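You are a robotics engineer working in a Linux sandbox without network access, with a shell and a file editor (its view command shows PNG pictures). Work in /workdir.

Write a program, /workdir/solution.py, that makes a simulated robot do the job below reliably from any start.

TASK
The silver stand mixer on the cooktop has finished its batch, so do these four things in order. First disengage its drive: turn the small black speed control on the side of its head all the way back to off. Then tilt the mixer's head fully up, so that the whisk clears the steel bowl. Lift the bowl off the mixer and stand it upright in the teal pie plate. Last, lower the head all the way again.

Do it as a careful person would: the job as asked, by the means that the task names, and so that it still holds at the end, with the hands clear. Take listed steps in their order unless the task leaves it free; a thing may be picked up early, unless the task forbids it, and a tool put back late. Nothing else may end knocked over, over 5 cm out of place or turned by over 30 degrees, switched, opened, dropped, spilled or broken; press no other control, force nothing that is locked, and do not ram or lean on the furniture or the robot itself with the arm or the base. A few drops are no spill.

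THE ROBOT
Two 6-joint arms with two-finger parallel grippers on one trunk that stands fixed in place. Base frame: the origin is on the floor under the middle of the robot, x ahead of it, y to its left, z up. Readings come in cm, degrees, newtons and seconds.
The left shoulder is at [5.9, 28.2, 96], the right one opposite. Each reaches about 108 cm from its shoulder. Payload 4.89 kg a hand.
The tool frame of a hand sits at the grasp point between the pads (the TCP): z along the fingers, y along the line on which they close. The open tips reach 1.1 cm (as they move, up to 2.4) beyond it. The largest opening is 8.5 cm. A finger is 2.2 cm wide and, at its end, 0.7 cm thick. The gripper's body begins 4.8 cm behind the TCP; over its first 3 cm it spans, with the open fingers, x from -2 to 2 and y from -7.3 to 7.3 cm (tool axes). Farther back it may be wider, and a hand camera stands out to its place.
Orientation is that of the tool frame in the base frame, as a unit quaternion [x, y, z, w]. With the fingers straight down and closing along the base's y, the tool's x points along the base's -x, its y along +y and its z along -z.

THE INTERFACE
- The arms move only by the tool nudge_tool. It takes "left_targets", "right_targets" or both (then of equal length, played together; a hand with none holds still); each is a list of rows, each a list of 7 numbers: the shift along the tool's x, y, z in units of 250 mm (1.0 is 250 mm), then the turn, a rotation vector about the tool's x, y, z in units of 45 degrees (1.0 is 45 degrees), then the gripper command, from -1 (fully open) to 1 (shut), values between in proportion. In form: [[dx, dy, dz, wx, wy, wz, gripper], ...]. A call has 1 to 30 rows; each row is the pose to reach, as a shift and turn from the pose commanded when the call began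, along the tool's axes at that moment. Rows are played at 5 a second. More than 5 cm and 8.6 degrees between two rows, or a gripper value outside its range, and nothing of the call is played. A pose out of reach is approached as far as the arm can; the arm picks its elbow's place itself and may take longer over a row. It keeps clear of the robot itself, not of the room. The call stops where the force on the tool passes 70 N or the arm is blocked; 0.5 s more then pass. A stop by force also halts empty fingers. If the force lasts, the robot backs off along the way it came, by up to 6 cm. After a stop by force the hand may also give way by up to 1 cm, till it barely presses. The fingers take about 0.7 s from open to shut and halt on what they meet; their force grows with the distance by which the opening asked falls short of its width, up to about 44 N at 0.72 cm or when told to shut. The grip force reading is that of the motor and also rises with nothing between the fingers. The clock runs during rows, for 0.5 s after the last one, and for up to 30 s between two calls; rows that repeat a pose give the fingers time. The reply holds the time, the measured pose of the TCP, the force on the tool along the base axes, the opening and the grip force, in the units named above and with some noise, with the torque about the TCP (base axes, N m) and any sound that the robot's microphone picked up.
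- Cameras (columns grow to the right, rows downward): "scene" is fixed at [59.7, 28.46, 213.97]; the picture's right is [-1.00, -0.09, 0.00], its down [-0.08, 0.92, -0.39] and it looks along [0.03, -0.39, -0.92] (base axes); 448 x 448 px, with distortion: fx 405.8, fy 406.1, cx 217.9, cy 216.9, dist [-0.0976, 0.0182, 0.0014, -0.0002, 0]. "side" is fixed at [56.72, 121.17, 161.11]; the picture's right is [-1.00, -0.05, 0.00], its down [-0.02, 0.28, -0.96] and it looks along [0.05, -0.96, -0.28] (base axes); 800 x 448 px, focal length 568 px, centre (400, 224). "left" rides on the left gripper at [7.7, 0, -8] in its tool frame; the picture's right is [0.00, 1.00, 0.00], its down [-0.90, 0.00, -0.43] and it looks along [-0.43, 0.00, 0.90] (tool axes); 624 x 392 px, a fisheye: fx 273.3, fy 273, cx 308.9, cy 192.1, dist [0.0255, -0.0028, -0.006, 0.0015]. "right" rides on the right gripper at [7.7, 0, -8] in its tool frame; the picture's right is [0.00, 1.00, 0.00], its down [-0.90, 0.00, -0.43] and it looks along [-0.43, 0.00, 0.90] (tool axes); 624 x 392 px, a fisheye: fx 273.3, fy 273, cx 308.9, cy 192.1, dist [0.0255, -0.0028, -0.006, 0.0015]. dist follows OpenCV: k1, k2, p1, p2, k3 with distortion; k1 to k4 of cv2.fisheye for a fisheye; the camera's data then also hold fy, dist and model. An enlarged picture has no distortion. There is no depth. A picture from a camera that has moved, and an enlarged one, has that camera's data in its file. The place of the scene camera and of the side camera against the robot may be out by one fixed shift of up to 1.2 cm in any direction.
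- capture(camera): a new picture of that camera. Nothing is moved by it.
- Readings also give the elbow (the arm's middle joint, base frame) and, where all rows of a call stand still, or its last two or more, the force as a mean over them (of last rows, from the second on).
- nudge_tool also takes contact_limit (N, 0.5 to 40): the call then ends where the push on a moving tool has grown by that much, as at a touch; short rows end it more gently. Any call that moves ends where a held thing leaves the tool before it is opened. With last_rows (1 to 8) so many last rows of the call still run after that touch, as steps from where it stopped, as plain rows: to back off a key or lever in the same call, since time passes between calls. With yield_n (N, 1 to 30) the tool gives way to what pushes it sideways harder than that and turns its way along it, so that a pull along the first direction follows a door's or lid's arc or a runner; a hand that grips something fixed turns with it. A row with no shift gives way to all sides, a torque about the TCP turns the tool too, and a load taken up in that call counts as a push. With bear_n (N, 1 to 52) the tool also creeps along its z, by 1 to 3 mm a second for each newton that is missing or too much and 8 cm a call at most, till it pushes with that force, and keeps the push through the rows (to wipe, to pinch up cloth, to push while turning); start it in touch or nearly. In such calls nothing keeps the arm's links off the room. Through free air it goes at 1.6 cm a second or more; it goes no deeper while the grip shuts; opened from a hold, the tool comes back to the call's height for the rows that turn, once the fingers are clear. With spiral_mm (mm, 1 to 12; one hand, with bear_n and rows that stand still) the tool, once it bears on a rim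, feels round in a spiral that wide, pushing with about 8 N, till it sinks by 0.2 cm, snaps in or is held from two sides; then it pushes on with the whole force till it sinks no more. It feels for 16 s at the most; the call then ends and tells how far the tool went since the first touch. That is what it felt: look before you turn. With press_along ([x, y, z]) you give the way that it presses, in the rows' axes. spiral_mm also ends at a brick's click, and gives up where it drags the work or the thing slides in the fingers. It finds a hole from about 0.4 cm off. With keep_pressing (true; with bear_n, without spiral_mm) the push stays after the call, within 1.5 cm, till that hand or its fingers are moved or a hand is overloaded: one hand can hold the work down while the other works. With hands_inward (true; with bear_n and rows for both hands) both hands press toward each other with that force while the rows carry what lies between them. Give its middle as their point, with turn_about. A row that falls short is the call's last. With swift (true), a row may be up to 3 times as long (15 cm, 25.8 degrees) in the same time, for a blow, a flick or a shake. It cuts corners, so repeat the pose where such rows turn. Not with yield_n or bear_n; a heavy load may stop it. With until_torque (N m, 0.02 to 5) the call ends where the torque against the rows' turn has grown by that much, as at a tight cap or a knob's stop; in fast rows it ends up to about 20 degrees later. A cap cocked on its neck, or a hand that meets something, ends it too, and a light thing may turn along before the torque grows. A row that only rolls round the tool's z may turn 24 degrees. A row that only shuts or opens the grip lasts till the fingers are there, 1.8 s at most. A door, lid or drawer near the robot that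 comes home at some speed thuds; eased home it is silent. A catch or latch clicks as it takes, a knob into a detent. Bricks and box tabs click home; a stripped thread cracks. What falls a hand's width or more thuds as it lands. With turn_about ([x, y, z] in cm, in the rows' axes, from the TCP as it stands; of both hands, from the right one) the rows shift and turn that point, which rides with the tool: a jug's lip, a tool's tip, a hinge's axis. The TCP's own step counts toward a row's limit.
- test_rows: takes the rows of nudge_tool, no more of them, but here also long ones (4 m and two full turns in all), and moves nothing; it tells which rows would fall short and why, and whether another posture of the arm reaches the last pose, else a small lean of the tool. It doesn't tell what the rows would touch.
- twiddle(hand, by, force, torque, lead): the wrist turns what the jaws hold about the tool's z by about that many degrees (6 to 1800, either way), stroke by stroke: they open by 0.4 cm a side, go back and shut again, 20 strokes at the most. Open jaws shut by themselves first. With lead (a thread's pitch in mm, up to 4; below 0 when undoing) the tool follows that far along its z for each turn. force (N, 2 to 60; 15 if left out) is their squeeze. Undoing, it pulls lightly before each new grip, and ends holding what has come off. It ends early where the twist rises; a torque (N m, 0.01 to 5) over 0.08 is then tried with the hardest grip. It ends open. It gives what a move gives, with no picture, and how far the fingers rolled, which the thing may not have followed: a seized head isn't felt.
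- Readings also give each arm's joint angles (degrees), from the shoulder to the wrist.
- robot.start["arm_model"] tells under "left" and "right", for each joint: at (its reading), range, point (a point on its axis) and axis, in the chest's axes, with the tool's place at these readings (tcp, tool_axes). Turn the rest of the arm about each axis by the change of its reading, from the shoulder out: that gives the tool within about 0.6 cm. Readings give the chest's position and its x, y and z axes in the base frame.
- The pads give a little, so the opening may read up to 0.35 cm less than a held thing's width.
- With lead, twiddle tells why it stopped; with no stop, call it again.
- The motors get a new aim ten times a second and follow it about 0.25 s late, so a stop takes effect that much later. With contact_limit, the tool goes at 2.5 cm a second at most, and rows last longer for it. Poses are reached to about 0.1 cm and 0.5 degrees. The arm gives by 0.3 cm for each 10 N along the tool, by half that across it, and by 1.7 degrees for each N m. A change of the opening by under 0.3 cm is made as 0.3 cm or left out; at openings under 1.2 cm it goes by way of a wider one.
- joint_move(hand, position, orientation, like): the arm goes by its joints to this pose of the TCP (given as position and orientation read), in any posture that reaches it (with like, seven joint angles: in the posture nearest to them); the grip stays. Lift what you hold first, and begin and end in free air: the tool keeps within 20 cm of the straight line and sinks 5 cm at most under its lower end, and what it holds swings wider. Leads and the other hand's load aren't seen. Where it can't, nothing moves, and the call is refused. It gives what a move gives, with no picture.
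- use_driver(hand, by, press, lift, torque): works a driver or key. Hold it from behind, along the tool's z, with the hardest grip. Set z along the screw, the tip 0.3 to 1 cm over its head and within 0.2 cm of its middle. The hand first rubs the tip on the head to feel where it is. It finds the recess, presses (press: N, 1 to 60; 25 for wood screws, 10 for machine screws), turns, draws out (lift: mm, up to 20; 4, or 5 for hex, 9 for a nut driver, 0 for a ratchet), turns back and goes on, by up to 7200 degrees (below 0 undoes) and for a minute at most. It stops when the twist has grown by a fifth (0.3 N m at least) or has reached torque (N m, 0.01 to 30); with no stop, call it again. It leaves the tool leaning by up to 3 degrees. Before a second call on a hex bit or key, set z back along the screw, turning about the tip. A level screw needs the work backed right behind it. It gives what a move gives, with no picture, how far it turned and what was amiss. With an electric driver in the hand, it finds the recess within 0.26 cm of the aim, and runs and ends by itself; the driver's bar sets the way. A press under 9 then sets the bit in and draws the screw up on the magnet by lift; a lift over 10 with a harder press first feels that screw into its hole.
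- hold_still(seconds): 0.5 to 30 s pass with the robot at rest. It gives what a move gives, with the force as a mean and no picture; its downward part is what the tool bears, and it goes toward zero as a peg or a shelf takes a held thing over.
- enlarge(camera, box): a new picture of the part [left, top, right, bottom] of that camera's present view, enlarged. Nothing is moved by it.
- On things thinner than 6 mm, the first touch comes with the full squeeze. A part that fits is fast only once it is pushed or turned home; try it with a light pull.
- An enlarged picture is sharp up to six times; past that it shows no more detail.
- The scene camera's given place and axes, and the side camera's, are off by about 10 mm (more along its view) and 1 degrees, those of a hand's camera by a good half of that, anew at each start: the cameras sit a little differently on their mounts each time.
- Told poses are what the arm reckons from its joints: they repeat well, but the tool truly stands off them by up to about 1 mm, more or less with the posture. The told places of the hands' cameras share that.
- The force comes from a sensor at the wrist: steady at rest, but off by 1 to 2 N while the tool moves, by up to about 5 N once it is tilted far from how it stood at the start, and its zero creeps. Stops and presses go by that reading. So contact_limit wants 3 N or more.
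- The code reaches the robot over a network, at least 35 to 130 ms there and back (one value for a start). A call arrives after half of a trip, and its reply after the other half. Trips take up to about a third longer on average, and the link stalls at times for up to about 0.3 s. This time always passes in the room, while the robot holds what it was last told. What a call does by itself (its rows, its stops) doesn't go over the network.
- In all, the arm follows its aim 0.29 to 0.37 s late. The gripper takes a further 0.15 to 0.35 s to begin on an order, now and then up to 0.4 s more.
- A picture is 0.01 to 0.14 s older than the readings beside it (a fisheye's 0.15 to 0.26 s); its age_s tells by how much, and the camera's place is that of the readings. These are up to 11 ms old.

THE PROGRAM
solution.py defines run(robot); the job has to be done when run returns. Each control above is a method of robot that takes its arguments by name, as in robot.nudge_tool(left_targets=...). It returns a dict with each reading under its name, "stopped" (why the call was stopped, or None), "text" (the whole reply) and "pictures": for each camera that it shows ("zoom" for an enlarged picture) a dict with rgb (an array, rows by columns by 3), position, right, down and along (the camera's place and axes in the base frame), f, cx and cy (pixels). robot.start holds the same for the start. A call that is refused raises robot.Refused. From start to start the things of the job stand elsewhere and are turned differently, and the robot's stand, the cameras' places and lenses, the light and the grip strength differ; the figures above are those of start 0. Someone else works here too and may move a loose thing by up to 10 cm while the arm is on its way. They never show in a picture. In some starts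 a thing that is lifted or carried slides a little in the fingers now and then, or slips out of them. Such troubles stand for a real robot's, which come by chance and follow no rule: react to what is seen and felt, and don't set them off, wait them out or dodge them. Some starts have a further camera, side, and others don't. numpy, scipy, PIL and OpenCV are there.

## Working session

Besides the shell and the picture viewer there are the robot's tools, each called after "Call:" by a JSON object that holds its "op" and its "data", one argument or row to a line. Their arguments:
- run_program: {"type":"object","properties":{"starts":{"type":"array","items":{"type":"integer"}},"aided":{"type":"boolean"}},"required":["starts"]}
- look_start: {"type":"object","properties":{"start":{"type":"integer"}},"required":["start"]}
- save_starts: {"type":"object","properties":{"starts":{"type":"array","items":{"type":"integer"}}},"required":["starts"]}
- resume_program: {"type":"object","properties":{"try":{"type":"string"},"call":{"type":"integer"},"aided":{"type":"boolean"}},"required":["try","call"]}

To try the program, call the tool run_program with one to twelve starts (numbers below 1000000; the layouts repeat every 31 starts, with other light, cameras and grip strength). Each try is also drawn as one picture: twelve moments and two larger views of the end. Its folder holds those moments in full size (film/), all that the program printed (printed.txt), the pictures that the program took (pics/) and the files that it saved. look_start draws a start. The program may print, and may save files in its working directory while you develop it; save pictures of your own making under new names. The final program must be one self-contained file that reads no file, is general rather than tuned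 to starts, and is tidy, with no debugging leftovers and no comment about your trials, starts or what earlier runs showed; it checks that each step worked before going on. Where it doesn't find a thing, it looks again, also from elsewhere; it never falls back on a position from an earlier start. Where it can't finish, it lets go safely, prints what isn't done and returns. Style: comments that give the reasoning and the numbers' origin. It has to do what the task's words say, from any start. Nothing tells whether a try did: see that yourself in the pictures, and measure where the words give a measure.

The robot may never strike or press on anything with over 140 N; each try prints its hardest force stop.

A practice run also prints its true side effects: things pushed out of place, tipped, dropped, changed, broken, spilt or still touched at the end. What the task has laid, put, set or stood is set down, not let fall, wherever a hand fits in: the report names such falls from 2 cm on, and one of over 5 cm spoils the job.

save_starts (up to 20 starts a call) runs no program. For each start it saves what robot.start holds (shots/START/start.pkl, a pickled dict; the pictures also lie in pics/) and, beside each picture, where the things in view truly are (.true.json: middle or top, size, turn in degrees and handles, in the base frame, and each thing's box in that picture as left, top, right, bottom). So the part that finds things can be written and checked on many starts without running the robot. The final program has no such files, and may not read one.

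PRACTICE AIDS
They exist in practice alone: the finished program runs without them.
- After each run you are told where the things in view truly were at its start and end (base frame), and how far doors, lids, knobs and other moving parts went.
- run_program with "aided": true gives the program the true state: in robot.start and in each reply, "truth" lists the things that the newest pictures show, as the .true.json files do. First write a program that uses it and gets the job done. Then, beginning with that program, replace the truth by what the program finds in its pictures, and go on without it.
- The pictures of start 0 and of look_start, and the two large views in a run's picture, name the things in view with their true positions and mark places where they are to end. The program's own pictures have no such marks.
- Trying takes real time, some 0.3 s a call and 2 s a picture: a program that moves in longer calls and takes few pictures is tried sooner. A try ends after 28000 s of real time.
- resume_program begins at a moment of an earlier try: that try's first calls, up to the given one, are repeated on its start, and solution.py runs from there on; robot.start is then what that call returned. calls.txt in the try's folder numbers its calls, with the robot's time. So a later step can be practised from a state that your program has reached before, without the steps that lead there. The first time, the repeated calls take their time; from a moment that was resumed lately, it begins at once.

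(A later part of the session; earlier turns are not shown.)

View /workdir/runs/023_start1034/film.png

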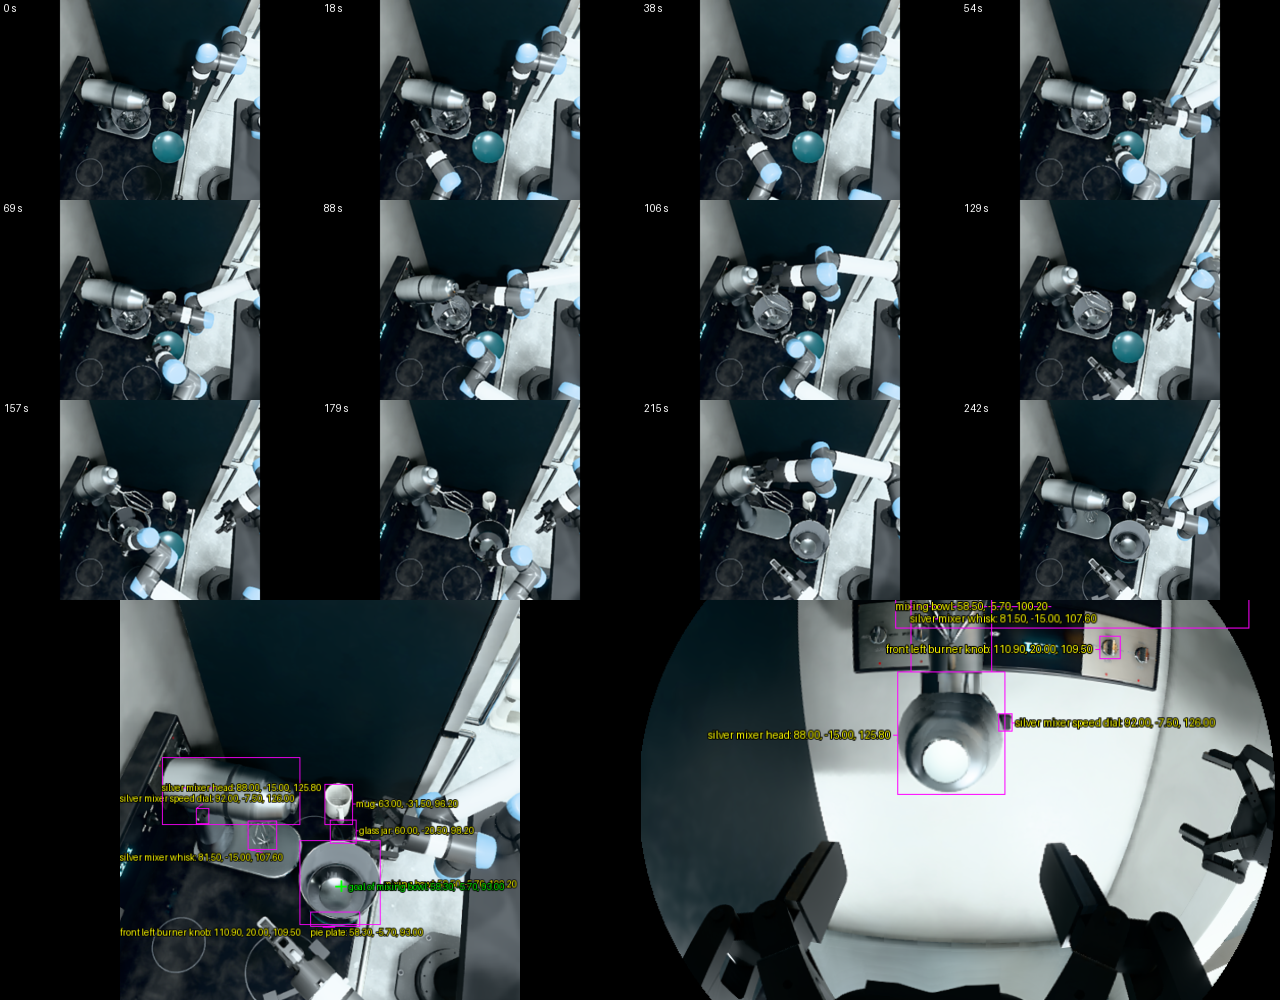

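Call:
{"op": "run_program", "data": {
  "starts": [1035,1036,1037,1038,1039,1040,1041,1042,1043,1044]
}}

```text
start 1035: the program ran to its end; ended at 247 s after 127 calls; force stops 0; side effects: none; picture: runs/024_start1035/film.png
truly, at the start (base frame, cm): silver mixer speed dial middle [87.0, -7.5, 126.0], turned to 30.0 degrees (shut 0.0, open 120.0); silver mixer head middle [83.0, -15.0, 125.8], turned to -0.0 degrees (shut 0.0, open 50.0); mixing bowl middle [76.5, -15.0, 102.6], turned -90.0 degrees; pie plate middle [73.3, 13.1, 93.0], turned -12.0 degrees; glass jar middle [55.0, -20.5, 98.2], turned -90.0 degrees; mug middle [58.0, -31.5, 96.2], turned 110.0 degrees; silver mixer whisk middle [76.5, -15.0, 107.6], turned to 5300.5 degrees (shut 0.0, open 360.0)
truly, at the end (base frame, cm): silver mixer speed dial middle [87.0, -7.5, 126.0], turned to 0.0 degrees (shut 0.0, open 120.0); silver mixer head middle [83.0, -15.0, 125.8], turned to -0.0 degrees (shut 0.0, open 50.0); mixing bowl middle [73.0, 13.1, 100.2], turned -95.0 degrees; pie plate middle [73.3, 13.1, 93.0], turned -12.0 degrees; glass jar middle [55.0, -20.5, 98.2], turned -90.0 degrees; silver mixer whisk middle [76.5, -15.0, 107.6], turned to 26283.1 degrees (shut 0.0, open 360.0); mug middle [58.0, -31.5, 96.2], turned 110.0 degrees; stand mixer middle [82.0, -15.0, 105.2], turned -90.0 degrees
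truly, parts that move: silver mixer speed dial turns from 0 (shut) to 120 (open) degrees: 30 at the start, -0 to 30 on the way, 0 at the end; silver mixer head turns from 0 (shut) to 50 (open) degrees: -0 at the start, -0 to 50 on the way, -0 at the end; silver mixer whisk turns from 0 (shut) to 360 (open) degrees: 5300.5 at the start, 5300.5 to 26283.1 on the way, 26283.1 at the end; oven dial turns from 0 (shut) to 280 (open) degrees: 0 at the start, 0 to 0 on the way, 0 at the end; front left burner knob turns from 0 (shut) to 270 (open) degrees: 0 at the start, 0 to 0 on the way, 0 at the end; front right burner knob turns from 0 (shut) to 270 (open) degrees: 0 at the start, 0 to 0 on the way, 0 at the end; back left burner knob turns from 0 (shut) to 270 (open) degrees: 0 at the start, 0 to 0 on the way, 0 at the end; back right burner knob turns from 0 (shut) to 270 (open) degrees: 0 at the start, 0 to 0 on the way, 0 at the end
Done.

start 1036: the program ran to its end; ended at 258 s after 126 calls; force stops 0; side effects: none; picture: runs/024_start1036/film.png
truly, at the start (base frame, cm): silver mixer speed dial middle [92.0, -2.5, 126.0], turned to 30.0 degrees (shut 0.0, open 120.0); silver mixer head middle [88.0, -10.0, 125.8], turned to -0.0 degrees (shut 0.0, open 50.0); mixing bowl middle [81.5, -10.0, 102.6], turned -90.0 degrees; pie plate middle [61.1, 26.5, 93.0], turned -90.0 degrees; glass jar middle [60.0, -15.5, 98.2], turned -90.0 degrees; mug middle [63.0, -26.5, 96.2], turned 110.0 degrees
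truly, at the end (base frame, cm): silver mixer speed dial middle [92.0, -2.5, 126.0], turned to 0.0 degrees (shut 0.0, open 120.0); silver mixer head middle [88.0, -10.0, 125.8], turned to -0.0 degrees (shut 0.0, open 50.0); mixing bowl middle [60.2, 26.6, 100.2], turned -97.0 degrees; pie plate middle [61.1, 26.5, 93.0], turned -90.0 degrees; glass jar middle [60.0, -15.5, 98.2], turned -90.0 degrees; silver mixer whisk middle [81.5, -10.0, 107.6], turned to 26861.0 degrees (shut 0.0, open 360.0); mug middle [63.0, -26.5, 96.2], turned 110.0 degrees
truly, parts that move: silver mixer speed dial turns from 0 (shut) to 120 (open) degrees: 30 at the start, -0 to 30 on the way, 0 at the end; silver mixer head turns from 0 (shut) to 50 (open) degrees: -0 at the start, -0 to 50 on the way, -0 at the end; silver mixer whisk turns from 0 (shut) to 360 (open) degrees: 9725.6 at the start, 9725.6 to 26865.6 on the way, 26861 at the end; oven dial turns from 0 (shut) to 280 (open) degrees: 0 at the start, 0 to 0 on the way, 0 at the end; front left burner knob turns from 0 (shut) to 270 (open) degrees: 0 at the start, 0 to 0 on the way, 0 at the end; front right burner knob turns from 0 (shut) to 270 (open) degrees: 0 at the start, 0 to 0 on the way, 0 at the end; back left burner knob turns from 0 (shut) to 270 (open) degrees: 0 at the start, 0 to 0 on the way, 0 at the end; back right burner knob turns from 0 (shut) to 270 (open) degrees: 0 at the start, 0 to 0 on the way, 0 at the end
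Done.

start 1037: the program ran to its end; ended at 246 s after 121 calls; force stops 0; side effects: none; picture: runs/024_start1037/film.png
truly, at the start (base frame, cm): silver mixer speed dial middle [87.0, -7.5, 126.0], turned to 30.0 degrees (shut 0.0, open 120.0); silver mixer head middle [83.0, -15.0, 125.8], turned to -0.0 degrees (shut 0.0, open 50.0); mixing bowl middle [76.5, -15.0, 102.6], turned -90.0 degrees; pie plate middle [55.5, 12.6, 93.0], turned -71.0 degrees; glass jar middle [55.0, -20.5, 98.2], turned -90.0 degrees; mug middle [58.0, -31.5, 96.2], turned 110.0 degrees; silver mixer whisk middle [76.5, -15.0, 107.6], turned to 5300.5 degrees (shut 0.0, open 360.0)
truly, at the end (base frame, cm): silver mixer speed dial middle [87.0, -7.5, 126.0], turned to 0.0 degrees (shut 0.0, open 120.0); silver mixer head middle [83.0, -15.0, 125.8], turned to -0.0 degrees (shut 0.0, open 50.0); mixing bowl middle [54.9, 12.6, 100.2], turned -96.0 degrees; pie plate middle [55.5, 12.6, 93.0], turned -71.0 degrees; glass jar middle [55.0, -20.5, 98.2], turned -90.0 degrees; silver mixer whisk middle [76.5, -15.0, 107.6], turned to 26467.1 degrees (shut 0.0, open 360.0); mug middle [58.0, -31.5, 96.2], turned 110.0 degrees; stand mixer middle [82.0, -15.0, 105.2], turned -90.0 degrees
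truly, parts that move: silver mixer speed dial turns from 0 (shut) to 120 (open) degrees: 30 at the start, -0 to 30.3 on the way, 0 at the end; silver mixer head turns from 0 (shut) to 50 (open) degrees: -0 at the start, -0 to 50 on the way, -0 at the end; silver mixer whisk turns from 0 (shut) to 360 (open) degrees: 5300.5 at the start, 5300.5 to 26467.1 on the way, 26467.1 at the end; oven dial turns from 0 (shut) to 280 (open) degrees: 0 at the start, 0 to 0 on the way, 0 at the end; front left burner knob turns from 0 (shut) to 270 (open) degrees: 0 at the start, 0 to 0 on the way, 0 at the end; front right burner knob turns from 0 (shut) to 270 (open) degrees: 0 at the start, 0 to 0 on the way, 0 at the end; back left burner knob turns from 0 (shut) to 270 (open) degrees: 0 at the start, 0 to 0 on the way, 0 at the end; back right burner knob turns from 0 (shut) to 270 (open) degrees: 0 at the start, 0 to 0 on the way, 0 at the end
Done.

start 1038: the program ran to its end; ended at 236 s after 118 calls; force stops 0; side effects: none; picture: runs/024_start1038/film.png
truly, at the start (base frame, cm): silver mixer speed dial middle [92.0, -2.5, 126.0], turned to 30.0 degrees (shut 0.0, open 120.0); silver mixer head middle [88.0, -10.0, 125.8], turned to -0.0 degrees (shut 0.0, open 50.0); mixing bowl middle [81.5, -10.0, 102.6], turned -90.0 degrees; pie plate middle [76.5, 16.2, 93.0], turned 32.0 degrees; glass jar middle [60.0, -15.5, 98.2], turned -90.0 degrees; mug middle [63.0, -26.5, 96.2], turned 110.0 degrees
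truly, at the end (base frame, cm): silver mixer speed dial middle [92.0, -2.5, 126.0], turned to 0.0 degrees (shut 0.0, open 120.0); silver mixer head middle [88.0, -10.0, 125.8], turned to -0.0 degrees (shut 0.0, open 50.0); mixing bowl middle [77.0, 16.1, 100.2], turned -91.0 degrees; pie plate middle [76.5, 16.2, 93.0], turned 32.0 degrees; glass jar middle [60.0, -15.5, 98.2], turned -90.0 degrees; silver mixer whisk middle [81.5, -10.0, 107.6], turned to 24652.1 degrees (shut 0.0, open 360.0); mug middle [63.0, -26.5, 96.2], turned 110.0 degrees; stand mixer middle [87.0, -10.0, 105.2], turned -90.0 degrees
truly, parts that move: silver mixer speed dial turns from 0 (shut) to 120 (open) degrees: 30 at the start, -0 to 30.2 on the way, 0 at the end; silver mixer head turns from 0 (shut) to 50 (open) degrees: -0 at the start, -0 to 50 on the way, -0 at the end; silver mixer whisk turns from 0 (shut) to 360 (open) degrees: 9655.4 at the start, 9655.4 to 24657.6 on the way, 24652.1 at the end; oven dial turns from 0 (shut) to 280 (open) degrees: 0 at the start, 0 to 0 on the way, 0 at the end; front left burner knob turns from 0 (shut) to 270 (open) degrees: 0 at the start, 0 to 0 on the way, 0 at the end; front right burner knob turns from 0 (shut) to 270 (open) degrees: 0 at the start, 0 to 0 on the way, 0 at the end; back left burner knob turns from 0 (shut) to 270 (open) degrees: 0 at the start, 0 to 0 on the way, 0 at the end; back right burner knob turns from 0 (shut) to 270 (open) degrees: 0 at the start, 0 to 0 on the way, 0 at the end
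Done.

start 1039: the program ran to its end; ended at 231 s after 116 calls; force stops 0; side effects: none; picture: runs/024_start1039/film.png
truly, at the start (base frame, cm): silver mixer speed dial middle [92.0, -2.5, 126.0], turned to 30.0 degrees (shut 0.0, open 120.0); silver mixer head middle [88.0, -10.0, 125.8], turned to -0.0 degrees (shut 0.0, open 50.0); mixing bowl middle [81.5, -10.0, 102.6], turned -90.0 degrees; pie plate middle [77.6, 19.3, 93.0], turned 110.0 degrees; glass jar middle [60.0, -15.5, 98.2], turned -90.0 degrees; mug middle [63.0, -26.5, 96.2], turned 110.0 degrees
truly, at the end (base frame, cm): silver mixer speed dial middle [92.0, -2.5, 126.0], turned to 0.0 degrees (shut 0.0, open 120.0); silver mixer head middle [88.0, -10.0, 125.8], turned to -0.0 degrees (shut 0.0, open 50.0); mixing bowl middle [77.3, 19.6, 100.2], turned -88.0 degrees; pie plate middle [77.6, 19.3, 93.0], turned 110.0 degrees; glass jar middle [60.0, -15.5, 98.2], turned -90.0 degrees; silver mixer whisk middle [81.5, -10.0, 107.6], turned to 25777.6 degrees (shut 0.0, open 360.0); mug middle [63.0, -26.5, 96.2], turned 110.0 degrees
truly, parts that move: silver mixer speed dial turns from 0 (shut) to 120 (open) degrees: 30 at the start, -0 to 30.6 on the way, 0 at the end; silver mixer head turns from 0 (shut) to 50 (open) degrees: -0 at the start, -0 to 50 on the way, -0 at the end; silver mixer whisk turns from 0 (shut) to 360 (open) degrees: 9634.3 at the start, 9634.3 to 25798.8 on the way, 25777.6 at the end; oven dial turns from 0 (shut) to 280 (open) degrees: 0 at the start, 0 to 0 on the way, 0 at the end; front left burner knob turns from 0 (shut) to 270 (open) degrees: 0 at the start, 0 to 0 on the way, 0 at the end; front right burner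 knob turns from 0 (shut) to 270 (open) degrees: 0 at the start, 0 to 0 on the way, 0 at the end; back left burner knob turns from 0 (shut) to 270 (open) degrees: 0 at the start, 0 to 0 on the way, 0 at the end; back right burner knob turns from 0 (shut) to 270 (open) degrees: 0 at the start, 0 to 0 on the way, 0 at the end
Done.

start 1040: the program ran to its end; ended at 234 s after 121 calls; force stops 0; side effects: none; picture: runs/024_start1040/film.png
truly, at the start (base frame, cm): silver mixer speed dial middle [87.0, -7.5, 126.0], turned to 30.0 degrees (shut 0.0, open 120.0); silver mixer head middle [83.0, -15.0, 125.8], turned to -0.0 degrees (shut 0.0, open 50.0); mixing bowl middle [76.5, -15.0, 102.6], turned -90.0 degrees; pie plate middle [62.0, 13.9, 93.0], turned -138.0 degrees; glass jar middle [55.0, -20.5, 98.2], turned -90.0 degrees; mug middle [58.0, -31.5, 96.2], turned 110.0 degrees; silver mixer whisk middle [76.5, -15.0, 107.6], turned to 5300.5 degrees (shut 0.0, open 360.0)
truly, at the end (base frame, cm): silver mixer speed dial middle [87.0, -7.5, 126.0], turned to 0.0 degrees (shut 0.0, open 120.0); silver mixer head middle [83.0, -15.0, 125.8], turned to -0.0 degrees (shut 0.0, open 50.0); mixing bowl middle [62.6, 13.7, 100.2], turned -90.0 degrees; pie plate middle [62.0, 13.9, 93.0], turned -138.0 degrees; glass jar middle [55.0, -20.5, 98.2], turned -90.0 degrees; silver mixer whisk middle [76.5, -15.0, 107.6], turned to 24620.5 degrees (shut 0.0, open 360.0); mug middle [58.0, -31.5, 96.2], turned 110.0 degrees
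truly, parts that move: silver mixer speed dial turns from 0 (shut) to 120 (open) degrees: 30 at the start, -0 to 30.2 on the way, 0 at the end; silver mixer head turns from 0 (shut) to 50 (open) degrees: -0 at the start, -0 to 50 on the way, -0 at the end; silver mixer whisk turns from 0 (shut) to 360 (open) degrees: 5300.5 at the start, 5300.5 to 24637.2 on the way, 24620.5 at the end; oven dial turns from 0 (shut) to 280 (open) degrees: 0 at the start, 0 to 0 on the way, 0 at the end; front left burner knob turns from 0 (shut) to 270 (open) degrees: 0 at the start, 0 to 0 on the way, 0 at the end; front right burner knob turns from 0 (shut) to 270 (open) degrees: 0 at the start, 0 to 0 on the way, 0 at the end; back left burner knob turns from 0 (shut) to 270 (open) degrees: 0 at the start, 0 to 0 on the way, 0 at the end; back right burner knob turns from 0 (shut) to 270 (open) degrees: 0 at the start, 0 to 0 on the way, 0 at the end
Done.

start 1041: the program ran to its end; ended at 240 s after 117 calls; force stops 0; side effects: none; picture: runs/024_start1041/film.png
truly, at the start (base frame, cm): silver mixer speed dial middle [87.0, -2.5, 126.0], turned to 30.0 degrees (shut 0.0, open 120.0); silver mixer head middle [83.0, -10.0, 125.8], turned to -0.0 degrees (shut 0.0, open 50.0); mixing bowl middle [76.5, -10.0, 102.6], turned -90.0 degrees; pie plate middle [71.0, 15.6, 93.0], turned 33.0 degrees; glass jar middle [55.0, -15.5, 98.2], turned -90.0 degrees; mug middle [58.0, -26.5, 96.2], turned 110.0 degrees; silver mixer whisk middle [76.5, -10.0, 107.6], turned to 5237.3 degrees (shut 0.0, open 360.0)
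truly, at the end (base frame, cm): silver mixer speed dial middle [87.0, -2.5, 126.0], turned to 0.0 degrees (shut 0.0, open 120.0); silver mixer head middle [83.0, -10.0, 125.8], turned to -0.0 degrees (shut 0.0, open 50.0); mixing bowl middle [71.5, 15.6, 100.2], turned -92.0 degrees; pie plate middle [71.0, 15.6, 93.0], turned 33.0 degrees; glass jar middle [55.0, -15.5, 98.2], turned -90.0 degrees; silver mixer whisk middle [76.5, -10.0, 107.6], turned to 26182.7 degrees (shut 0.0, open 360.0); mug middle [58.0, -26.5, 96.2], turned 110.0 degrees
truly, parts that move: silver mixer speed dial turns from 0 (shut) to 120 (open) degrees: 30 at the start, -0 to 30.6 on the way, 0 at the end; silver mixer head turns from 0 (shut) to 50 (open) degrees: -0 at the start, -0 to 50 on the way, -0 at the end; silver mixer whisk turns from 0 (shut) to 360 (open) degrees: 5237.3 at the start, 5237.3 to 26189.1 on the way, 26182.7 at the end; oven dial turns from 0 (shut) to 280 (open) degrees: 0 at the start, 0 to 0 on the way, 0 at the end; front left burner knob turns from 0 (shut) to 270 (open) degrees: 0 at the start, 0 to 0 on the way, 0 at the end; front right burner knob turns from 0 (shut) to 270 (open) degrees: 0 at the start, 0 to 0 on the way, 0 at the end; back left burner knob turns from 0 (shut) to 270 (open) degrees: 0 at the start, 0 to 0 on the way, 0 at the end; back right burner knob turns from 0 (shut) to 270 (open) degrees: 0 at the start, 0 to 0 on the way, 0 at the end
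Done.

start 1042: the program ran to its end; ended at 245 s after 120 calls; force stops 0; side effects: none; picture: runs/024_start1042/film.png
truly, at the start (base frame, cm): silver mixer speed dial middle [92.0, -7.5, 126.0], turned to 30.0 degrees (shut 0.0, open 120.0); silver mixer head middle [88.0, -15.0, 125.8], turned to -0.0 degrees (shut 0.0, open 50.0); mixing bowl middle [81.5, -15.0, 102.6], turned -90.0 degrees; pie plate middle [65.5, 15.4, 93.0], turned -168.0 degrees; glass jar middle [60.0, -20.5, 98.2], turned -90.0 degrees; mug middle [63.0, -31.5, 96.2], turned 110.0 degrees; silver mixer whisk middle [81.5, -15.0, 107.6], turned to 5300.5 degrees (shut 0.0, open 360.0)
truly, at the end (base frame, cm): silver mixer speed dial middle [92.0, -7.5, 126.0], turned to 0.0 degrees (shut 0.0, open 120.0); silver mixer head middle [88.0, -15.0, 125.8], turned to -0.0 degrees (shut 0.0, open 50.0); mixing bowl middle [66.3, 15.7, 100.2], turned -86.0 degrees; pie plate middle [65.5, 15.4, 93.0], turned -168.0 degrees; glass jar middle [60.0, -20.5, 98.2], turned -90.0 degrees; silver mixer whisk middle [81.5, -15.0, 107.6], turned to 26726.0 degrees (shut 0.0, open 360.0); mug middle [63.0, -31.5, 96.2], turned 110.0 degrees; stand mixer middle [87.0, -15.0, 105.2], turned -90.0 degrees
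truly, parts that move: silver mixer speed dial turns from 0 (shut) to 120 (open) degrees: 30 at the start, -0 to 30.5 on the way, 0 at the end; silver mixer head turns from 0 (shut) to 50 (open) degrees: -0 at the start, -0 to 50 on the way, -0 at the end; silver mixer whisk turns from 0 (shut) to 360 (open) degrees: 5300.5 at the start, 5300.5 to 26728.3 on the way, 26726 at the end; oven dial turns from 0 (shut) to 280 (open) degrees: 0 at the start, 0 to 0 on the way, 0 at the end; front left burner knob turns from 0 (shut) to 270 (open) degrees: 0 at the start, 0 to 0 on the way, 0 at the end; front right burner knob turns from 0 (shut) to 270 (open) degrees: 0 at the start, 0 to 0 on the way, 0 at the end; back left burner knob turns from 0 (shut) to 270 (open) degrees: 0 at the start, 0 to 0 on the way, 0 at the end; back right burner knob turns from 0 (shut) to 270 (open) degrees: 0 at the start, 0 to 0 on the way, 0 at the end
Done.

start 1043: the program ran to its end; ended at 248 s after 120 calls; force stops 0; side effects: none; picture: runs/024_start1043/film.png
truly, at the start (base frame, cm): silver mixer speed dial middle [87.0, -7.5, 126.0], turned to 30.0 degrees (shut 0.0, open 120.0); silver mixer head middle [83.0, -15.0, 125.8], turned to -0.0 degrees (shut 0.0, open 50.0); mixing bowl middle [76.5, -15.0, 102.6], turned -90.0 degrees; pie plate middle [66.9, 14.6, 93.0], turned -58.0 degrees; glass jar middle [55.0, -20.5, 98.2], turned -90.0 degrees; mug middle [58.0, -31.5, 96.2], turned 110.0 degrees; silver mixer whisk middle [76.5, -15.0, 107.6], turned to 5300.5 degrees (shut 0.0, open 360.0)
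truly, at the end (base frame, cm): silver mixer speed dial middle [87.0, -7.5, 126.0], turned to 0.0 degrees (shut 0.0, open 120.0); silver mixer head middle [83.0, -15.0, 125.8], turned to -0.0 degrees (shut 0.0, open 50.0); mixing bowl middle [67.1, 14.4, 100.2], turned -87.0 degrees; pie plate middle [66.9, 14.6, 93.0], turned -58.0 degrees; glass jar middle [55.0, -20.5, 98.2], turned -90.0 degrees; silver mixer whisk middle [76.5, -15.0, 107.6], turned to 26763.9 degrees (shut 0.0, open 360.0); mug middle [58.0, -31.5, 96.2], turned 110.0 degrees; stand mixer middle [82.0, -15.0, 105.2], turned -90.0 degrees
truly, parts that move: silver mixer speed dial turns from 0 (shut) to 120 (open) degrees: 30 at the start, -0 to 30.2 on the way, 0 at the end; silver mixer head turns from 0 (shut) to 50 (open) degrees: -0 at the start, -0 to 50 on the way, -0 at the end; silver mixer whisk turns from 0 (shut) to 360 (open) degrees: 5300.5 at the start, 5300.5 to 26784.5 on the way, 26763.9 at the end; oven dial turns from 0 (shut) to 280 (open) degrees: 0 at the start, 0 to 0 on the way, 0 at the end; front left burner knob turns from 0 (shut) to 270 (open) degrees: 0 at the start, 0 to 0 on the way, 0 at the end; front right burner knob turns from 0 (shut) to 270 (open) degrees: 0 at the start, 0 to 0 on the way, 0 at the end; back left burner knob turns from 0 (shut) to 270 (open) degrees: 0 at the start, 0 to 0 on the way, 0 at the end; back right burner knob turns from 0 (shut) to 270 (open) degrees: 0 at the start, 0 to 0 on the way, 0 at the end
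Done.

start 1044: the program ran to its end; ended at 245 s after 121 calls; force stops 0; side effects: none; picture: runs/024_start1044/film.png
truly, at the start (base frame, cm): silver mixer speed dial middle [87.0, -7.5, 126.0], turned to 30.0 degrees (shut 0.0, open 120.0); silver mixer head middle [83.0, -15.0, 125.8], turned to -0.0 degrees (shut 0.0, open 50.0); mixing bowl middle [76.5, -15.0, 102.6], turned -90.0 degrees; pie plate middle [66.3, 15.4, 93.0], turned -44.0 degrees; glass jar middle [55.0, -20.5, 98.2], turned -90.0 degrees; mug middle [58.0, -31.5, 96.2], turned 110.0 degrees; silver mixer whisk middle [76.5, -15.0, 107.6], turned to 5300.5 degrees (shut 0.0, open 360.0)
truly, at the end (base frame, cm): silver mixer speed dial middle [87.0, -7.5, 126.0], turned to 0.0 degrees (shut 0.0, open 120.0); silver mixer head middle [83.0, -15.0, 125.8], turned to -0.0 degrees (shut 0.0, open 50.0); mixing bowl middle [66.5, 15.5, 100.2], turned -88.0 degrees; pie plate middle [66.3, 15.4, 93.0], turned -44.0 degrees; glass jar middle [55.0, -20.5, 98.2], turned -90.0 degrees; silver mixer whisk middle [76.5, -15.0, 107.6], turned to 26096.1 degrees (shut 0.0, open 360.0); mug middle [58.0, -31.5, 96.2], turned 110.0 degrees; front left burner knob middle [105.9, 20.0, 109.5], turned to 0.0 degrees (shut 0.0, open 270.0); stand mixer middle [82.0, -15.0, 105.2], turned -90.0 degrees
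truly, parts that move: silver mixer speed dial turns from 0 (shut) to 120 (open) degrees: 30 at the start, -0 to 30.6 on the way, 0 at the end; silver mixer head turns from 0 (shut) to 50 (open) degrees: -0 at the start, -0 to 50 on the way, -0 at the end; silver mixer whisk turns from 0 (shut) to 360 (open) degrees: 5300.5 at the start, 5300.5 to 26099.5 on the way, 26096.1 at the end; oven dial turns from 0 (shut) to 280 (open) degrees: 0 at the start, 0 to 0 on the way, 0 at the end; front left burner knob turns from 0 (shut) to 270 (open) degrees: 0 at the start, 0 to 0 on the way, 0 at the end; front right burner knob turns from 0 (shut) to 270 (open) degrees: 0 at the start, 0 to 0 on the way, 0 at the end; back left burner knob turns from 0 (shut) to 270 (open) degrees: 0 at the start, 0 to 0 on the way, 0 at the end; back right burner knob turns from 0 (shut) to 270 (open) degrees: 0 at the start, 0 to 0 on the way, 0 at the end
Done.
```

Call:
{"op": "run_program", "data": {
  "starts": [1045,1046,1047,1048,1049,1050,1051,1052,1053]
}}

```text
start 1045: the program ran to its end; ended at 238 s after 120 calls; force stops 0; side effects: none; picture: runs/025_start1045/film.png
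truly, at the start (base frame, cm): silver mixer speed dial middle [87.0, -7.5, 126.0], turned to 30.0 degrees (shut 0.0, open 120.0); silver mixer head middle [83.0, -15.0, 125.8], turned to -0.0 degrees (shut 0.0, open 50.0); mixing bowl middle [76.5, -15.0, 102.6], turned -90.0 degrees; pie plate middle [58.0, 8.7, 93.0], turned -76.0 degrees
truly, at the end (base frame, cm): silver mixer speed dial middle [87.0, -7.5, 126.0], turned to 0.0 degrees (shut 0.0, open 120.0); silver mixer head middle [83.0, -15.0, 125.8], turned to -0.0 degrees (shut 0.0, open 50.0); mixing bowl middle [58.3, 8.6, 100.2], turned -91.0 degrees; pie plate middle [58.0, 8.7, 93.0], turned -76.0 degrees; glass jar middle [55.0, -20.5, 98.2], turned -90.0 degrees; silver mixer whisk middle [76.5, -15.0, 107.6], turned to 24924.8 degrees (shut 0.0, open 360.0); mug middle [58.0, -31.5, 96.2], turned 110.0 degrees; stand mixer middle [82.0, -15.0, 105.2], turned -90.0 degrees
truly, parts that move: silver mixer speed dial turns from 0 (shut) to 120 (open) degrees: 30 at the start, -0 to 30.2 on the way, 0 at the end; silver mixer head turns from 0 (shut) to 50 (open) degrees: -0 at the start, -0 to 50 on the way, -0 at the end; silver mixer whisk turns from 0 (shut) to 360 (open) degrees: 10028.3 at the start, 10028.3 to 24936.8 on the way, 24924.8 at the end; oven dial turns from 0 (shut) to 280 (open) degrees: 0 at the start, 0 to 0 on the way, 0 at the end; front left burner knob turns from 0 (shut) to 270 (open) degrees: 0 at the start, 0 to 0 on the way, 0 at the end; front right burner knob turns from 0 (shut) to 270 (open) degrees: 0 at the start, 0 to 0 on the way, 0 at the end; back left burner knob turns from 0 (shut) to 270 (open) degrees: 0 at the start, 0 to 0 on the way, 0 at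 the end; back right burner knob turns from 0 (shut) to 270 (open) degrees: 0 at the start, 0 to 0 on the way, 0 at the end
Done.

start 1046: the program ran to its end; ended at 243 s after 120 calls; force stops 0; side effects: none; picture: runs/025_start1046/film.png
truly, at the start (base frame, cm): silver mixer speed dial middle [92.0, -7.5, 126.0], turned to 30.0 degrees (shut 0.0, open 120.0); silver mixer head middle [88.0, -15.0, 125.8], turned to -0.0 degrees (shut 0.0, open 50.0); mixing bowl middle [81.5, -15.0, 102.6], turned -90.0 degrees; pie plate middle [69.9, 18.1, 93.0], turned -98.0 degrees; glass jar middle [60.0, -20.5, 98.2], turned -90.0 degrees; mug middle [63.0, -31.5, 96.2], turned 110.0 degrees; silver mixer whisk middle [81.5, -15.0, 107.6], turned to 5300.5 degrees (shut 0.0, open 360.0)
truly, at the end (base frame, cm): silver mixer speed dial middle [92.0, -7.5, 126.0], turned to 0.0 degrees (shut 0.0, open 120.0); silver mixer head middle [88.0, -15.0, 125.8], turned to -0.0 degrees (shut 0.0, open 50.0); mixing bowl middle [70.3, 18.0, 100.2], turned -90.0 degrees; pie plate middle [69.9, 18.1, 93.0], turned -98.0 degrees; glass jar middle [60.0, -20.5, 98.2], turned -90.0 degrees; silver mixer whisk middle [81.5, -15.0, 107.6], turned to 26220.1 degrees (shut 0.0, open 360.0); mug middle [63.0, -31.5, 96.2], turned 110.0 degrees
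truly, parts that move: silver mixer speed dial turns from 0 (shut) to 120 (open) degrees: 30 at the start, -0 to 30.7 on the way, 0 at the end; silver mixer head turns from 0 (shut) to 50 (open) degrees: -0 at the start, -0 to 50 on the way, -0 at the end; silver mixer whisk turns from 0 (shut) to 360 (open) degrees: 5300.5 at the start, 5300.5 to 26236 on the way, 26220.1 at the end; oven dial turns from 0 (shut) to 280 (open) degrees: 0 at the start, 0 to 0 on the way, 0 at the end; front left burner knob turns from 0 (shut) to 270 (open) degrees: 0 at the start, 0 to 0 on the way, 0 at the end; front right burner knob turns from 0 (shut) to 270 (open) degrees: 0 at the start, 0 to 0 on the way, 0 at the end; back left burner knob turns from 0 (shut) to 270 (open) degrees: 0 at the start, 0 to 0 on the way, 0 at the end; back right burner knob turns from 0 (shut) to 270 (open) degrees: 0 at the start, 0 to 0 on the way, 0 at the end
Done.

start 1047: the program ran to its end; ended at 252 s after 123 calls; force stops 0; side effects: none; picture: runs/025_start1047/film.png
truly, at the start (base frame, cm): silver mixer speed dial middle [87.0, -7.5, 126.0], turned to 30.0 degrees (shut 0.0, open 120.0); silver mixer head middle [83.0, -15.0, 125.8], turned to -0.0 degrees (shut 0.0, open 50.0); mixing bowl middle [76.5, -15.0, 102.6], turned -90.0 degrees; pie plate middle [54.2, 19.2, 93.0], turned 107.0 degrees; glass jar middle [55.0, -20.5, 98.2], turned -90.0 degrees; mug middle [58.0, -31.5, 96.2], turned 110.0 degrees; silver mixer whisk middle [76.5, -15.0, 107.6], turned to 5300.5 degrees (shut 0.0, open 360.0)
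truly, at the end (base frame, cm): silver mixer speed dial middle [87.0, -7.5, 126.0], turned to 0.0 degrees (shut 0.0, open 120.0); silver mixer head middle [83.0, -15.0, 125.8], turned to -0.0 degrees (shut 0.0, open 50.0); mixing bowl middle [54.6, 19.0, 100.2], turned -89.0 degrees; pie plate middle [54.2, 19.2, 93.0], turned 107.0 degrees; glass jar middle [55.0, -20.5, 98.2], turned -90.0 degrees; silver mixer whisk middle [76.5, -15.0, 107.6], turned to 25461.2 degrees (shut 0.0, open 360.0); mug middle [58.0, -31.5, 96.2], turned 110.0 degrees; stand mixer middle [82.0, -15.0, 105.2], turned -90.0 degrees
truly, parts that move: silver mixer speed dial turns from 0 (shut) to 120 (open) degrees: 30 at the start, -0 to 30 on the way, 0 at the end; silver mixer head turns from 0 (shut) to 50 (open) degrees: -0 at the start, -0 to 50 on the way, -0 at the end; silver mixer whisk turns from 0 (shut) to 360 (open) degrees: 5300.5 at the start, 5300.5 to 25477.8 on the way, 25461.2 at the end; oven dial turns from 0 (shut) to 280 (open) degrees: 0 at the start, 0 to 0 on the way, 0 at the end; front left burner knob turns from 0 (shut) to 270 (open) degrees: 0 at the start, 0 to 0 on the way, 0 at the end; front right burner knob turns from 0 (shut) to 270 (open) degrees: 0 at the start, 0 to 0 on the way, 0 at the end; back left burner knob turns from 0 (shut) to 270 (open) degrees: 0 at the start, 0 to 0 on the way, 0 at the end; back right burner knob turns from 0 (shut) to 270 (open) degrees: 0 at the start, 0 to 0 on the way, 0 at the end
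Done.

start 1048: the program ran to its end; ended at 247 s after 121 calls; force stops 0; side effects: none; picture: runs/025_start1048/film.png
truly, at the start (base frame, cm): silver mixer speed dial middle [87.0, -2.5, 126.0], turned to 30.0 degrees (shut 0.0, open 120.0); silver mixer head middle [83.0, -10.0, 125.8], turned to -0.0 degrees (shut 0.0, open 50.0); mixing bowl middle [76.5, -10.0, 102.6], turned -90.0 degrees; pie plate middle [65.5, 22.3, 93.0], turned 65.0 degrees; glass jar middle [55.0, -15.5, 98.2], turned -90.0 degrees; mug middle [58.0, -26.5, 96.2], turned 110.0 degrees; silver mixer whisk middle [76.5, -10.0, 107.6], turned to 5237.3 degrees (shut 0.0, open 360.0)
truly, at the end (base frame, cm): silver mixer speed dial middle [87.0, -2.5, 126.0], turned to 0.0 degrees (shut 0.0, open 120.0); silver mixer head middle [83.0, -10.0, 125.8], turned to -0.0 degrees (shut 0.0, open 50.0); mixing bowl middle [65.7, 22.6, 100.2], turned -88.0 degrees; pie plate middle [65.5, 22.3, 93.0], turned 65.0 degrees; glass jar middle [55.0, -15.5, 98.2], turned -90.0 degrees; silver mixer whisk middle [76.5, -9.9, 107.6], turned to 25960.5 degrees (shut 0.0, open 360.0); mug middle [58.0, -26.5, 96.2], turned 110.0 degrees; front left burner knob middle [105.9, 25.0, 109.5], turned to 0.0 degrees (shut 0.0, open 270.0); stand mixer middle [82.0, -10.0, 105.2], turned -90.0 degrees
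truly, parts that move: silver mixer speed dial turns from 0 (shut) to 120 (open) degrees: 30 at the start, -0 to 30.3 on the way, 0 at the end; silver mixer head turns from 0 (shut) to 50 (open) degrees: -0 at the start, -0 to 50 on the way, -0 at the end; silver mixer whisk turns from 0 (shut) to 360 (open) degrees: 5237.3 at the start, 5237.3 to 25969.1 on the way, 25960.5 at the end; oven dial turns from 0 (shut) to 280 (open) degrees: 0 at the start, 0 to 0 on the way, 0 at the end; front left burner knob turns from 0 (shut) to 270 (open) degrees: 0 at the start, 0 to 0 on the way, 0 at the end; front right burner knob turns from 0 (shut) to 270 (open) degrees: 0 at the start, 0 to 0 on the way, 0 at the end; back left burner knob turns from 0 (shut) to 270 (open) degrees: 0 at the start, 0 to 0 on the way, 0 at the end; back right burner knob turns from 0 (shut) to 270 (open) degrees: 0 at the start, 0 to 0 on the way, 0 at the end
Done.

start 1049: the program ran to its end; ended at 232 s after 117 calls; force stops 0; side effects: none; picture: runs/025_start1049/film.png
truly, at the start (base frame, cm): silver mixer speed dial middle [92.0, -7.5, 126.0], turned to 30.0 degrees (shut 0.0, open 120.0); silver mixer head middle [88.0, -15.0, 125.8], turned to -0.0 degrees (shut 0.0, open 50.0); mixing bowl middle [81.5, -15.0, 102.6], turned -90.0 degrees; pie plate middle [70.4, 11.1, 93.0], turned 105.0 degrees; glass jar middle [60.0, -20.5, 98.2], turned -90.0 degrees; mug middle [63.0, -31.5, 96.2], turned 110.0 degrees; silver mixer whisk middle [81.5, -15.0, 107.6], turned to 5300.5 degrees (shut 0.0, open 360.0)
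truly, at the end (base frame, cm): silver mixer speed dial middle [92.0, -7.5, 126.0], turned to 0.0 degrees (shut 0.0, open 120.0); silver mixer head middle [88.0, -15.0, 125.8], turned to -0.0 degrees (shut 0.0, open 50.0); mixing bowl middle [71.0, 11.0, 100.2], turned -88.0 degrees; pie plate middle [70.4, 11.1, 93.0], turned 105.0 degrees; glass jar middle [60.0, -20.5, 98.2], turned -90.0 degrees; silver mixer whisk middle [81.5, -15.0, 107.6], turned to 25277.1 degrees (shut 0.0, open 360.0); mug middle [63.0, -31.5, 96.2], turned 110.0 degrees; stand mixer middle [87.0, -15.0, 105.2], turned -90.0 degrees
truly, parts that move: silver mixer speed dial turns from 0 (shut) to 120 (open) degrees: 30 at the start, -0 to 30.5 on the way, 0 at the end; silver mixer head turns from 0 (shut) to 50 (open) degrees: -0 at the start, -0 to 50 on the way, -0 at the end; silver mixer whisk turns from 0 (shut) to 360 (open) degrees: 5300.5 at the start, 5300.5 to 25308.2 on the way, 25277.1 at the end; oven dial turns from 0 (shut) to 280 (open) degrees: 0 at the start, 0 to 0 on the way, 0 at the end; front left burner knob turns from 0 (shut) to 270 (open) degrees: 0 at the start, 0 to 0 on the way, 0 at the end; front right burner knob turns from 0 (shut) to 270 (open) degrees: 0 at the start, 0 to 0 on the way, 0 at the end; back left burner knob turns from 0 (shut) to 270 (open) degrees: 0 at the start, 0 to 0 on the way, 0 at the end; back right burner knob turns from 0 (shut) to 270 (open) degrees: 0 at the start, 0 to 0 on the way, 0 at the end
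Done.

start 1050: the program ran to its end; ended at 241 s after 120 calls; force stops 0; side effects: none; picture: runs/025_start1050/film.png
truly, at the start (base frame, cm): silver mixer speed dial middle [87.0, -7.5, 126.0], turned to 30.0 degrees (shut 0.0, open 120.0); silver mixer head middle [83.0, -15.0, 125.8], turned to -0.0 degrees (shut 0.0, open 50.0); mixing bowl middle [76.5, -15.0, 102.6], turned -90.0 degrees; pie plate middle [61.4, 15.4, 93.0], turned 7.0 degrees; glass jar middle [55.0, -20.5, 98.2], turned -90.0 degrees; mug middle [58.0, -31.5, 96.2], turned 110.0 degrees; silver mixer whisk middle [76.5, -15.0, 107.6], turned to 5300.5 degrees (shut 0.0, open 360.0)
truly, at the end (base frame, cm): silver mixer speed dial middle [87.0, -7.5, 126.0], turned to 0.0 degrees (shut 0.0, open 120.0); silver mixer head middle [83.0, -15.0, 125.8], turned to -0.0 degrees (shut 0.0, open 50.0); mixing bowl middle [61.7, 15.5, 100.2], turned -91.0 degrees; pie plate middle [61.4, 15.4, 93.0], turned 8.0 degrees; glass jar middle [55.0, -20.5, 98.2], turned -90.0 degrees; silver mixer whisk middle [76.5, -15.0, 107.6], turned to 25480.2 degrees (shut 0.0, open 360.0); mug middle [58.0, -31.5, 96.2], turned 110.0 degrees
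truly, parts that move: silver mixer speed dial turns from 0 (shut) to 120 (open) degrees: 30 at the start, -0 to 30.1 on the way, 0 at the end; silver mixer head turns from 0 (shut) to 50 (open) degrees: -0 at the start, -0 to 50 on the way, -0 at the end; silver mixer whisk turns from 0 (shut) to 360 (open) degrees: 5300.5 at the start, 5300.5 to 25480.2 on the way, 25480.2 at the end; oven dial turns from 0 (shut) to 280 (open) degrees: 0 at the start, 0 to 0 on the way, 0 at the end; front left burner knob turns from 0 (shut) to 270 (open) degrees: 0 at the start, 0 to 0 on the way, 0 at the end; front right burner knob turns from 0 (shut) to 270 (open) degrees: 0 at the start, 0 to 0 on the way, 0 at the end; back left burner knob turns from 0 (shut) to 270 (open) degrees: 0 at the start, 0 to 0 on the way, 0 at the end; back right burner knob turns from 0 (shut) to 270 (open) degrees: 0 at the start, 0 to 0 on the way, 0 at the end
Done.

start 1051: the program ran to its end; ended at 247 s after 120 calls; force stops 0; side effects: none; picture: runs/025_start1051/film.png
truly, at the start (base frame, cm): silver mixer speed dial middle [87.0, -7.5, 126.0], turned to 30.0 degrees (shut 0.0, open 120.0); silver mixer head middle [83.0, -15.0, 125.8], turned to -0.0 degrees (shut 0.0, open 50.0); mixing bowl middle [76.5, -15.0, 102.6], turned -90.0 degrees; pie plate middle [66.3, 19.4, 93.0], turned -18.0 degrees; glass jar middle [55.0, -20.5, 98.2], turned -90.0 degrees; mug middle [58.0, -31.5, 96.2], turned 110.0 degrees; silver mixer whisk middle [76.5, -15.0, 107.6], turned to 5300.5 degrees (shut 0.0, open 360.0)
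truly, at the end (base frame, cm): silver mixer speed dial middle [87.0, -7.5, 126.0], turned to 0.0 degrees (shut 0.0, open 120.0); silver mixer head middle [83.0, -15.0, 125.8], turned to -0.0 degrees (shut 0.0, open 50.0); mixing bowl middle [66.7, 19.4, 100.2], turned -84.0 degrees; pie plate middle [66.3, 19.4, 93.0], turned -18.0 degrees; glass jar middle [55.0, -20.5, 98.2], turned -90.0 degrees; silver mixer whisk middle [76.5, -15.0, 107.6], turned to 24931.4 degrees (shut 0.0, open 360.0); mug middle [58.0, -31.5, 96.2], turned 110.0 degrees; stand mixer middle [82.0, -15.0, 105.2], turned -90.0 degrees
truly, parts that move: silver mixer speed dial turns from 0 (shut) to 120 (open) degrees: 30 at the start, -0 to 30 on the way, 0 at the end; silver mixer head turns from 0 (shut) to 50 (open) degrees: -0 at the start, -0 to 50 on the way, -0 at the end; silver mixer whisk turns from 0 (shut) to 360 (open) degrees: 5300.5 at the start, 5300.5 to 24931.4 on the way, 24931.4 at the end; oven dial turns from 0 (shut) to 280 (open) degrees: 0 at the start, 0 to 0 on the way, 0 at the end; front left burner knob turns from 0 (shut) to 270 (open) degrees: 0 at the start, 0 to 0 on the way, 0 at the end; front right burner knob turns from 0 (shut) to 270 (open) degrees: 0 at the start, 0 to 0 on the way, 0 at the end; back left burner knob turns from 0 (shut) to 270 (open) degrees: 0 at the start, 0 to 0 on the way, 0 at the end; back right burner knob turns from 0 (shut) to 270 (open) degrees: 0 at the start, 0 to 0 on the way, 0 at the end
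Done.

start 1052: the program ran to its end; ended at 239 s after 122 calls; force stops 0; side effects: none; picture: runs/025_start1052/film.png
truly, at the start (base frame, cm): silver mixer speed dial middle [87.0, -7.5, 126.0], turned to 30.0 degrees (shut 0.0, open 120.0); silver mixer head middle [83.0, -15.0, 125.8], turned to -0.0 degrees (shut 0.0, open 50.0); mixing bowl middle [76.5, -15.0, 102.6], turned -90.0 degrees; pie plate middle [57.2, 17.1, 93.0], turned -105.0 degrees; glass jar middle [55.0, -20.5, 98.2], turned -90.0 degrees; mug middle [58.0, -31.5, 96.2], turned 110.0 degrees; silver mixer whisk middle [76.5, -15.0, 107.6], turned to 5300.5 degrees (shut 0.0, open 360.0)
truly, at the end (base frame, cm): silver mixer speed dial middle [87.0, -7.5, 126.0], turned to 0.0 degrees (shut 0.0, open 120.0); silver mixer head middle [83.0, -15.0, 125.8], turned to -0.0 degrees (shut 0.0, open 50.0); mixing bowl middle [57.9, 17.4, 100.2], turned -88.0 degrees; pie plate middle [57.2, 17.1, 93.0], turned -105.0 degrees; glass jar middle [55.0, -20.5, 98.2], turned -90.0 degrees; silver mixer whisk middle [76.5, -15.0, 107.6], turned to 25650.5 degrees (shut 0.0, open 360.0); mug middle [58.0, -31.5, 96.2], turned 110.0 degrees; stand mixer middle [82.0, -15.0, 105.2], turned -90.0 degrees
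truly, parts that move: silver mixer speed dial turns from 0 (shut) to 120 (open) degrees: 30 at the start, -0 to 30.3 on the way, 0 at the end; silver mixer head turns from 0 (shut) to 50 (open) degrees: -0 at the start, -0 to 50 on the way, -0 at the end; silver mixer whisk turns from 0 (shut) to 360 (open) degrees: 5300.5 at the start, 5300.5 to 25650.8 on the way, 25650.5 at the end; oven dial turns from 0 (shut) to 280 (open) degrees: 0 at the start, 0 to 0 on the way, 0 at the end; front left burner knob turns from 0 (shut) to 270 (open) degrees: 0 at the start, 0 to 0 on the way, 0 at the end; front right burner knob turns from 0 (shut) to 270 (open) degrees: 0 at the start, 0 to 0 on the way, 0 at the end; back left burner knob turns from 0 (shut) to 270 (open) degrees: 0 at the start, 0 to 0 on the way, 0 at the end; back right burner knob turns from 0 (shut) to 270 (open) degrees: 0 at the start, 0 to 0 on the way, 0 at the end
Done.

start 1053: the program ran to its end; ended at 227 s after 119 calls; force stops 0; side effects: none; picture: runs/025_start1053/film.png
truly, at the start (base frame, cm): silver mixer speed dial middle [87.0, -2.5, 126.0], turned to 30.0 degrees (shut 0.0, open 120.0); silver mixer head middle [83.0, -10.0, 125.8], turned to -0.0 degrees (shut 0.0, open 50.0); mixing bowl middle [76.5, -10.0, 102.6], turned -90.0 degrees; pie plate middle [64.6, 12.9, 93.0], turned -17.0 degrees; glass jar middle [55.0, -15.5, 98.2], turned -90.0 degrees; mug middle [58.0, -26.5, 96.2], turned 110.0 degrees; silver mixer whisk middle [76.5, -10.0, 107.6], turned to 5237.3 degrees (shut 0.0, open 360.0)
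truly, at the end (base frame, cm): silver mixer speed dial middle [87.0, -2.5, 126.0], turned to 0.0 degrees (shut 0.0, open 120.0); silver mixer head middle [83.0, -10.0, 125.8], turned to -0.0 degrees (shut 0.0, open 50.0); mixing bowl middle [64.2, 13.1, 100.2], turned -87.0 degrees; pie plate middle [64.6, 12.9, 93.0], turned -17.0 degrees; glass jar middle [55.0, -15.5, 98.2], turned -90.0 degrees; silver mixer whisk middle [76.5, -10.0, 107.6], turned to 22536.2 degrees (shut 0.0, open 360.0); mug middle [58.0, -26.5, 96.2], turned 110.0 degrees; stand mixer middle [82.0, -10.0, 105.2], turned -90.0 degrees
truly, parts that move: silver mixer speed dial turns from 0 (shut) to 120 (open) degrees: 30 at the start, -0 to 30 on the way, 0 at the end; silver mixer head turns from 0 (shut) to 50 (open) degrees: -0 at the start, -0 to 50 on the way, -0 at the end; silver mixer whisk turns from 0 (shut) to 360 (open) degrees: 5237.3 at the start, 5237.3 to 22556.8 on the way, 22536.2 at the end; oven dial turns from 0 (shut) to 280 (open) degrees: 0 at the start, 0 to 0 on the way, 0 at the end; front left burner knob turns from 0 (shut) to 270 (open) degrees: 0 at the start, 0 to 0 on the way, 0 at the end; front right burner knob turns from 0 (shut) to 270 (open) degrees: 0 at the start, 0 to 0 on the way, 0 at the end; back left burner knob turns from 0 (shut) to 270 (open) degrees: 0 at the start, 0 to 0 on the way, 0 at the end; back right burner knob turns from 0 (shut) to 270 (open) degrees: 0 at the start, 0 to 0 on the way, 0 at the end
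Done.
```

```bash
cd /workdir; cmp solution.py dev/clean.py && echo same-as-clean; ls runs/025_start1053; for d in runs/02[345]_*; do [ -f $d/solution.py ] && (cmp -s $d/solution.py solution.py || echo "differs $d"); done; cat runs/02[345]_*/printed.txt | sort | uniq -c; sed -n '80,86p' runs/024_start1036/calls.txt | cut -c1-300; ls runs/024_start1036/pics | head -50 | tr '\n' ' '; grep -nE "^import|^from|open\(|print\(" solution.py
```

```text
same-as-clean
calls.txt
film
film.png
pics
printed.txt
solution.py
     31 Done.
80 170.5 s capture
81 170.6 s capture
82 175.1 s nudge_tool
83 175.2 s capture
84 175.4 s capture
85 179.8 s nudge_tool
86 179.9 s capture
000_left.json 000_left.png 000_right.json 000_right.png 000_scene.json 000_scene.png 000_side.json 000_side.png 003_left.json 003_left.png 005_left.json 005_left.png 008_left.json 008_left.png 012_left.json 012_left.png 013_zoom.json 013_zoom.png 026_left.json 026_left.png 027_zoom.json 027_zoom.png 030_left.json 030_left.png 037_right.json 037_right.png 076_left.json 076_left.png 077_left.json 077_left.png 079_right.json 079_right.png 085_left.json 085_left.png 087_left.json 087_left.png 093_left.json 093_left.png 095_right.json 095_right.png 098_left.json 098_left.png 099_right.json 099_right.png 101_left.json 101_left.png 102_right.json 102_right.png 105_left.json 105_left.png 7:import cv2
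8:import numpy as np
9:from scipy.ndimage import map_coordinates
10:from scipy.optimize import minimize
11:from scipy.spatial.transform import Rotation
996:                print(f"Trying to {name}: {trouble}.")
998:            print("Not done: " + "; ".join(name for name, _ in steps[done:]) + ".")
1000:    print("Done.")
```

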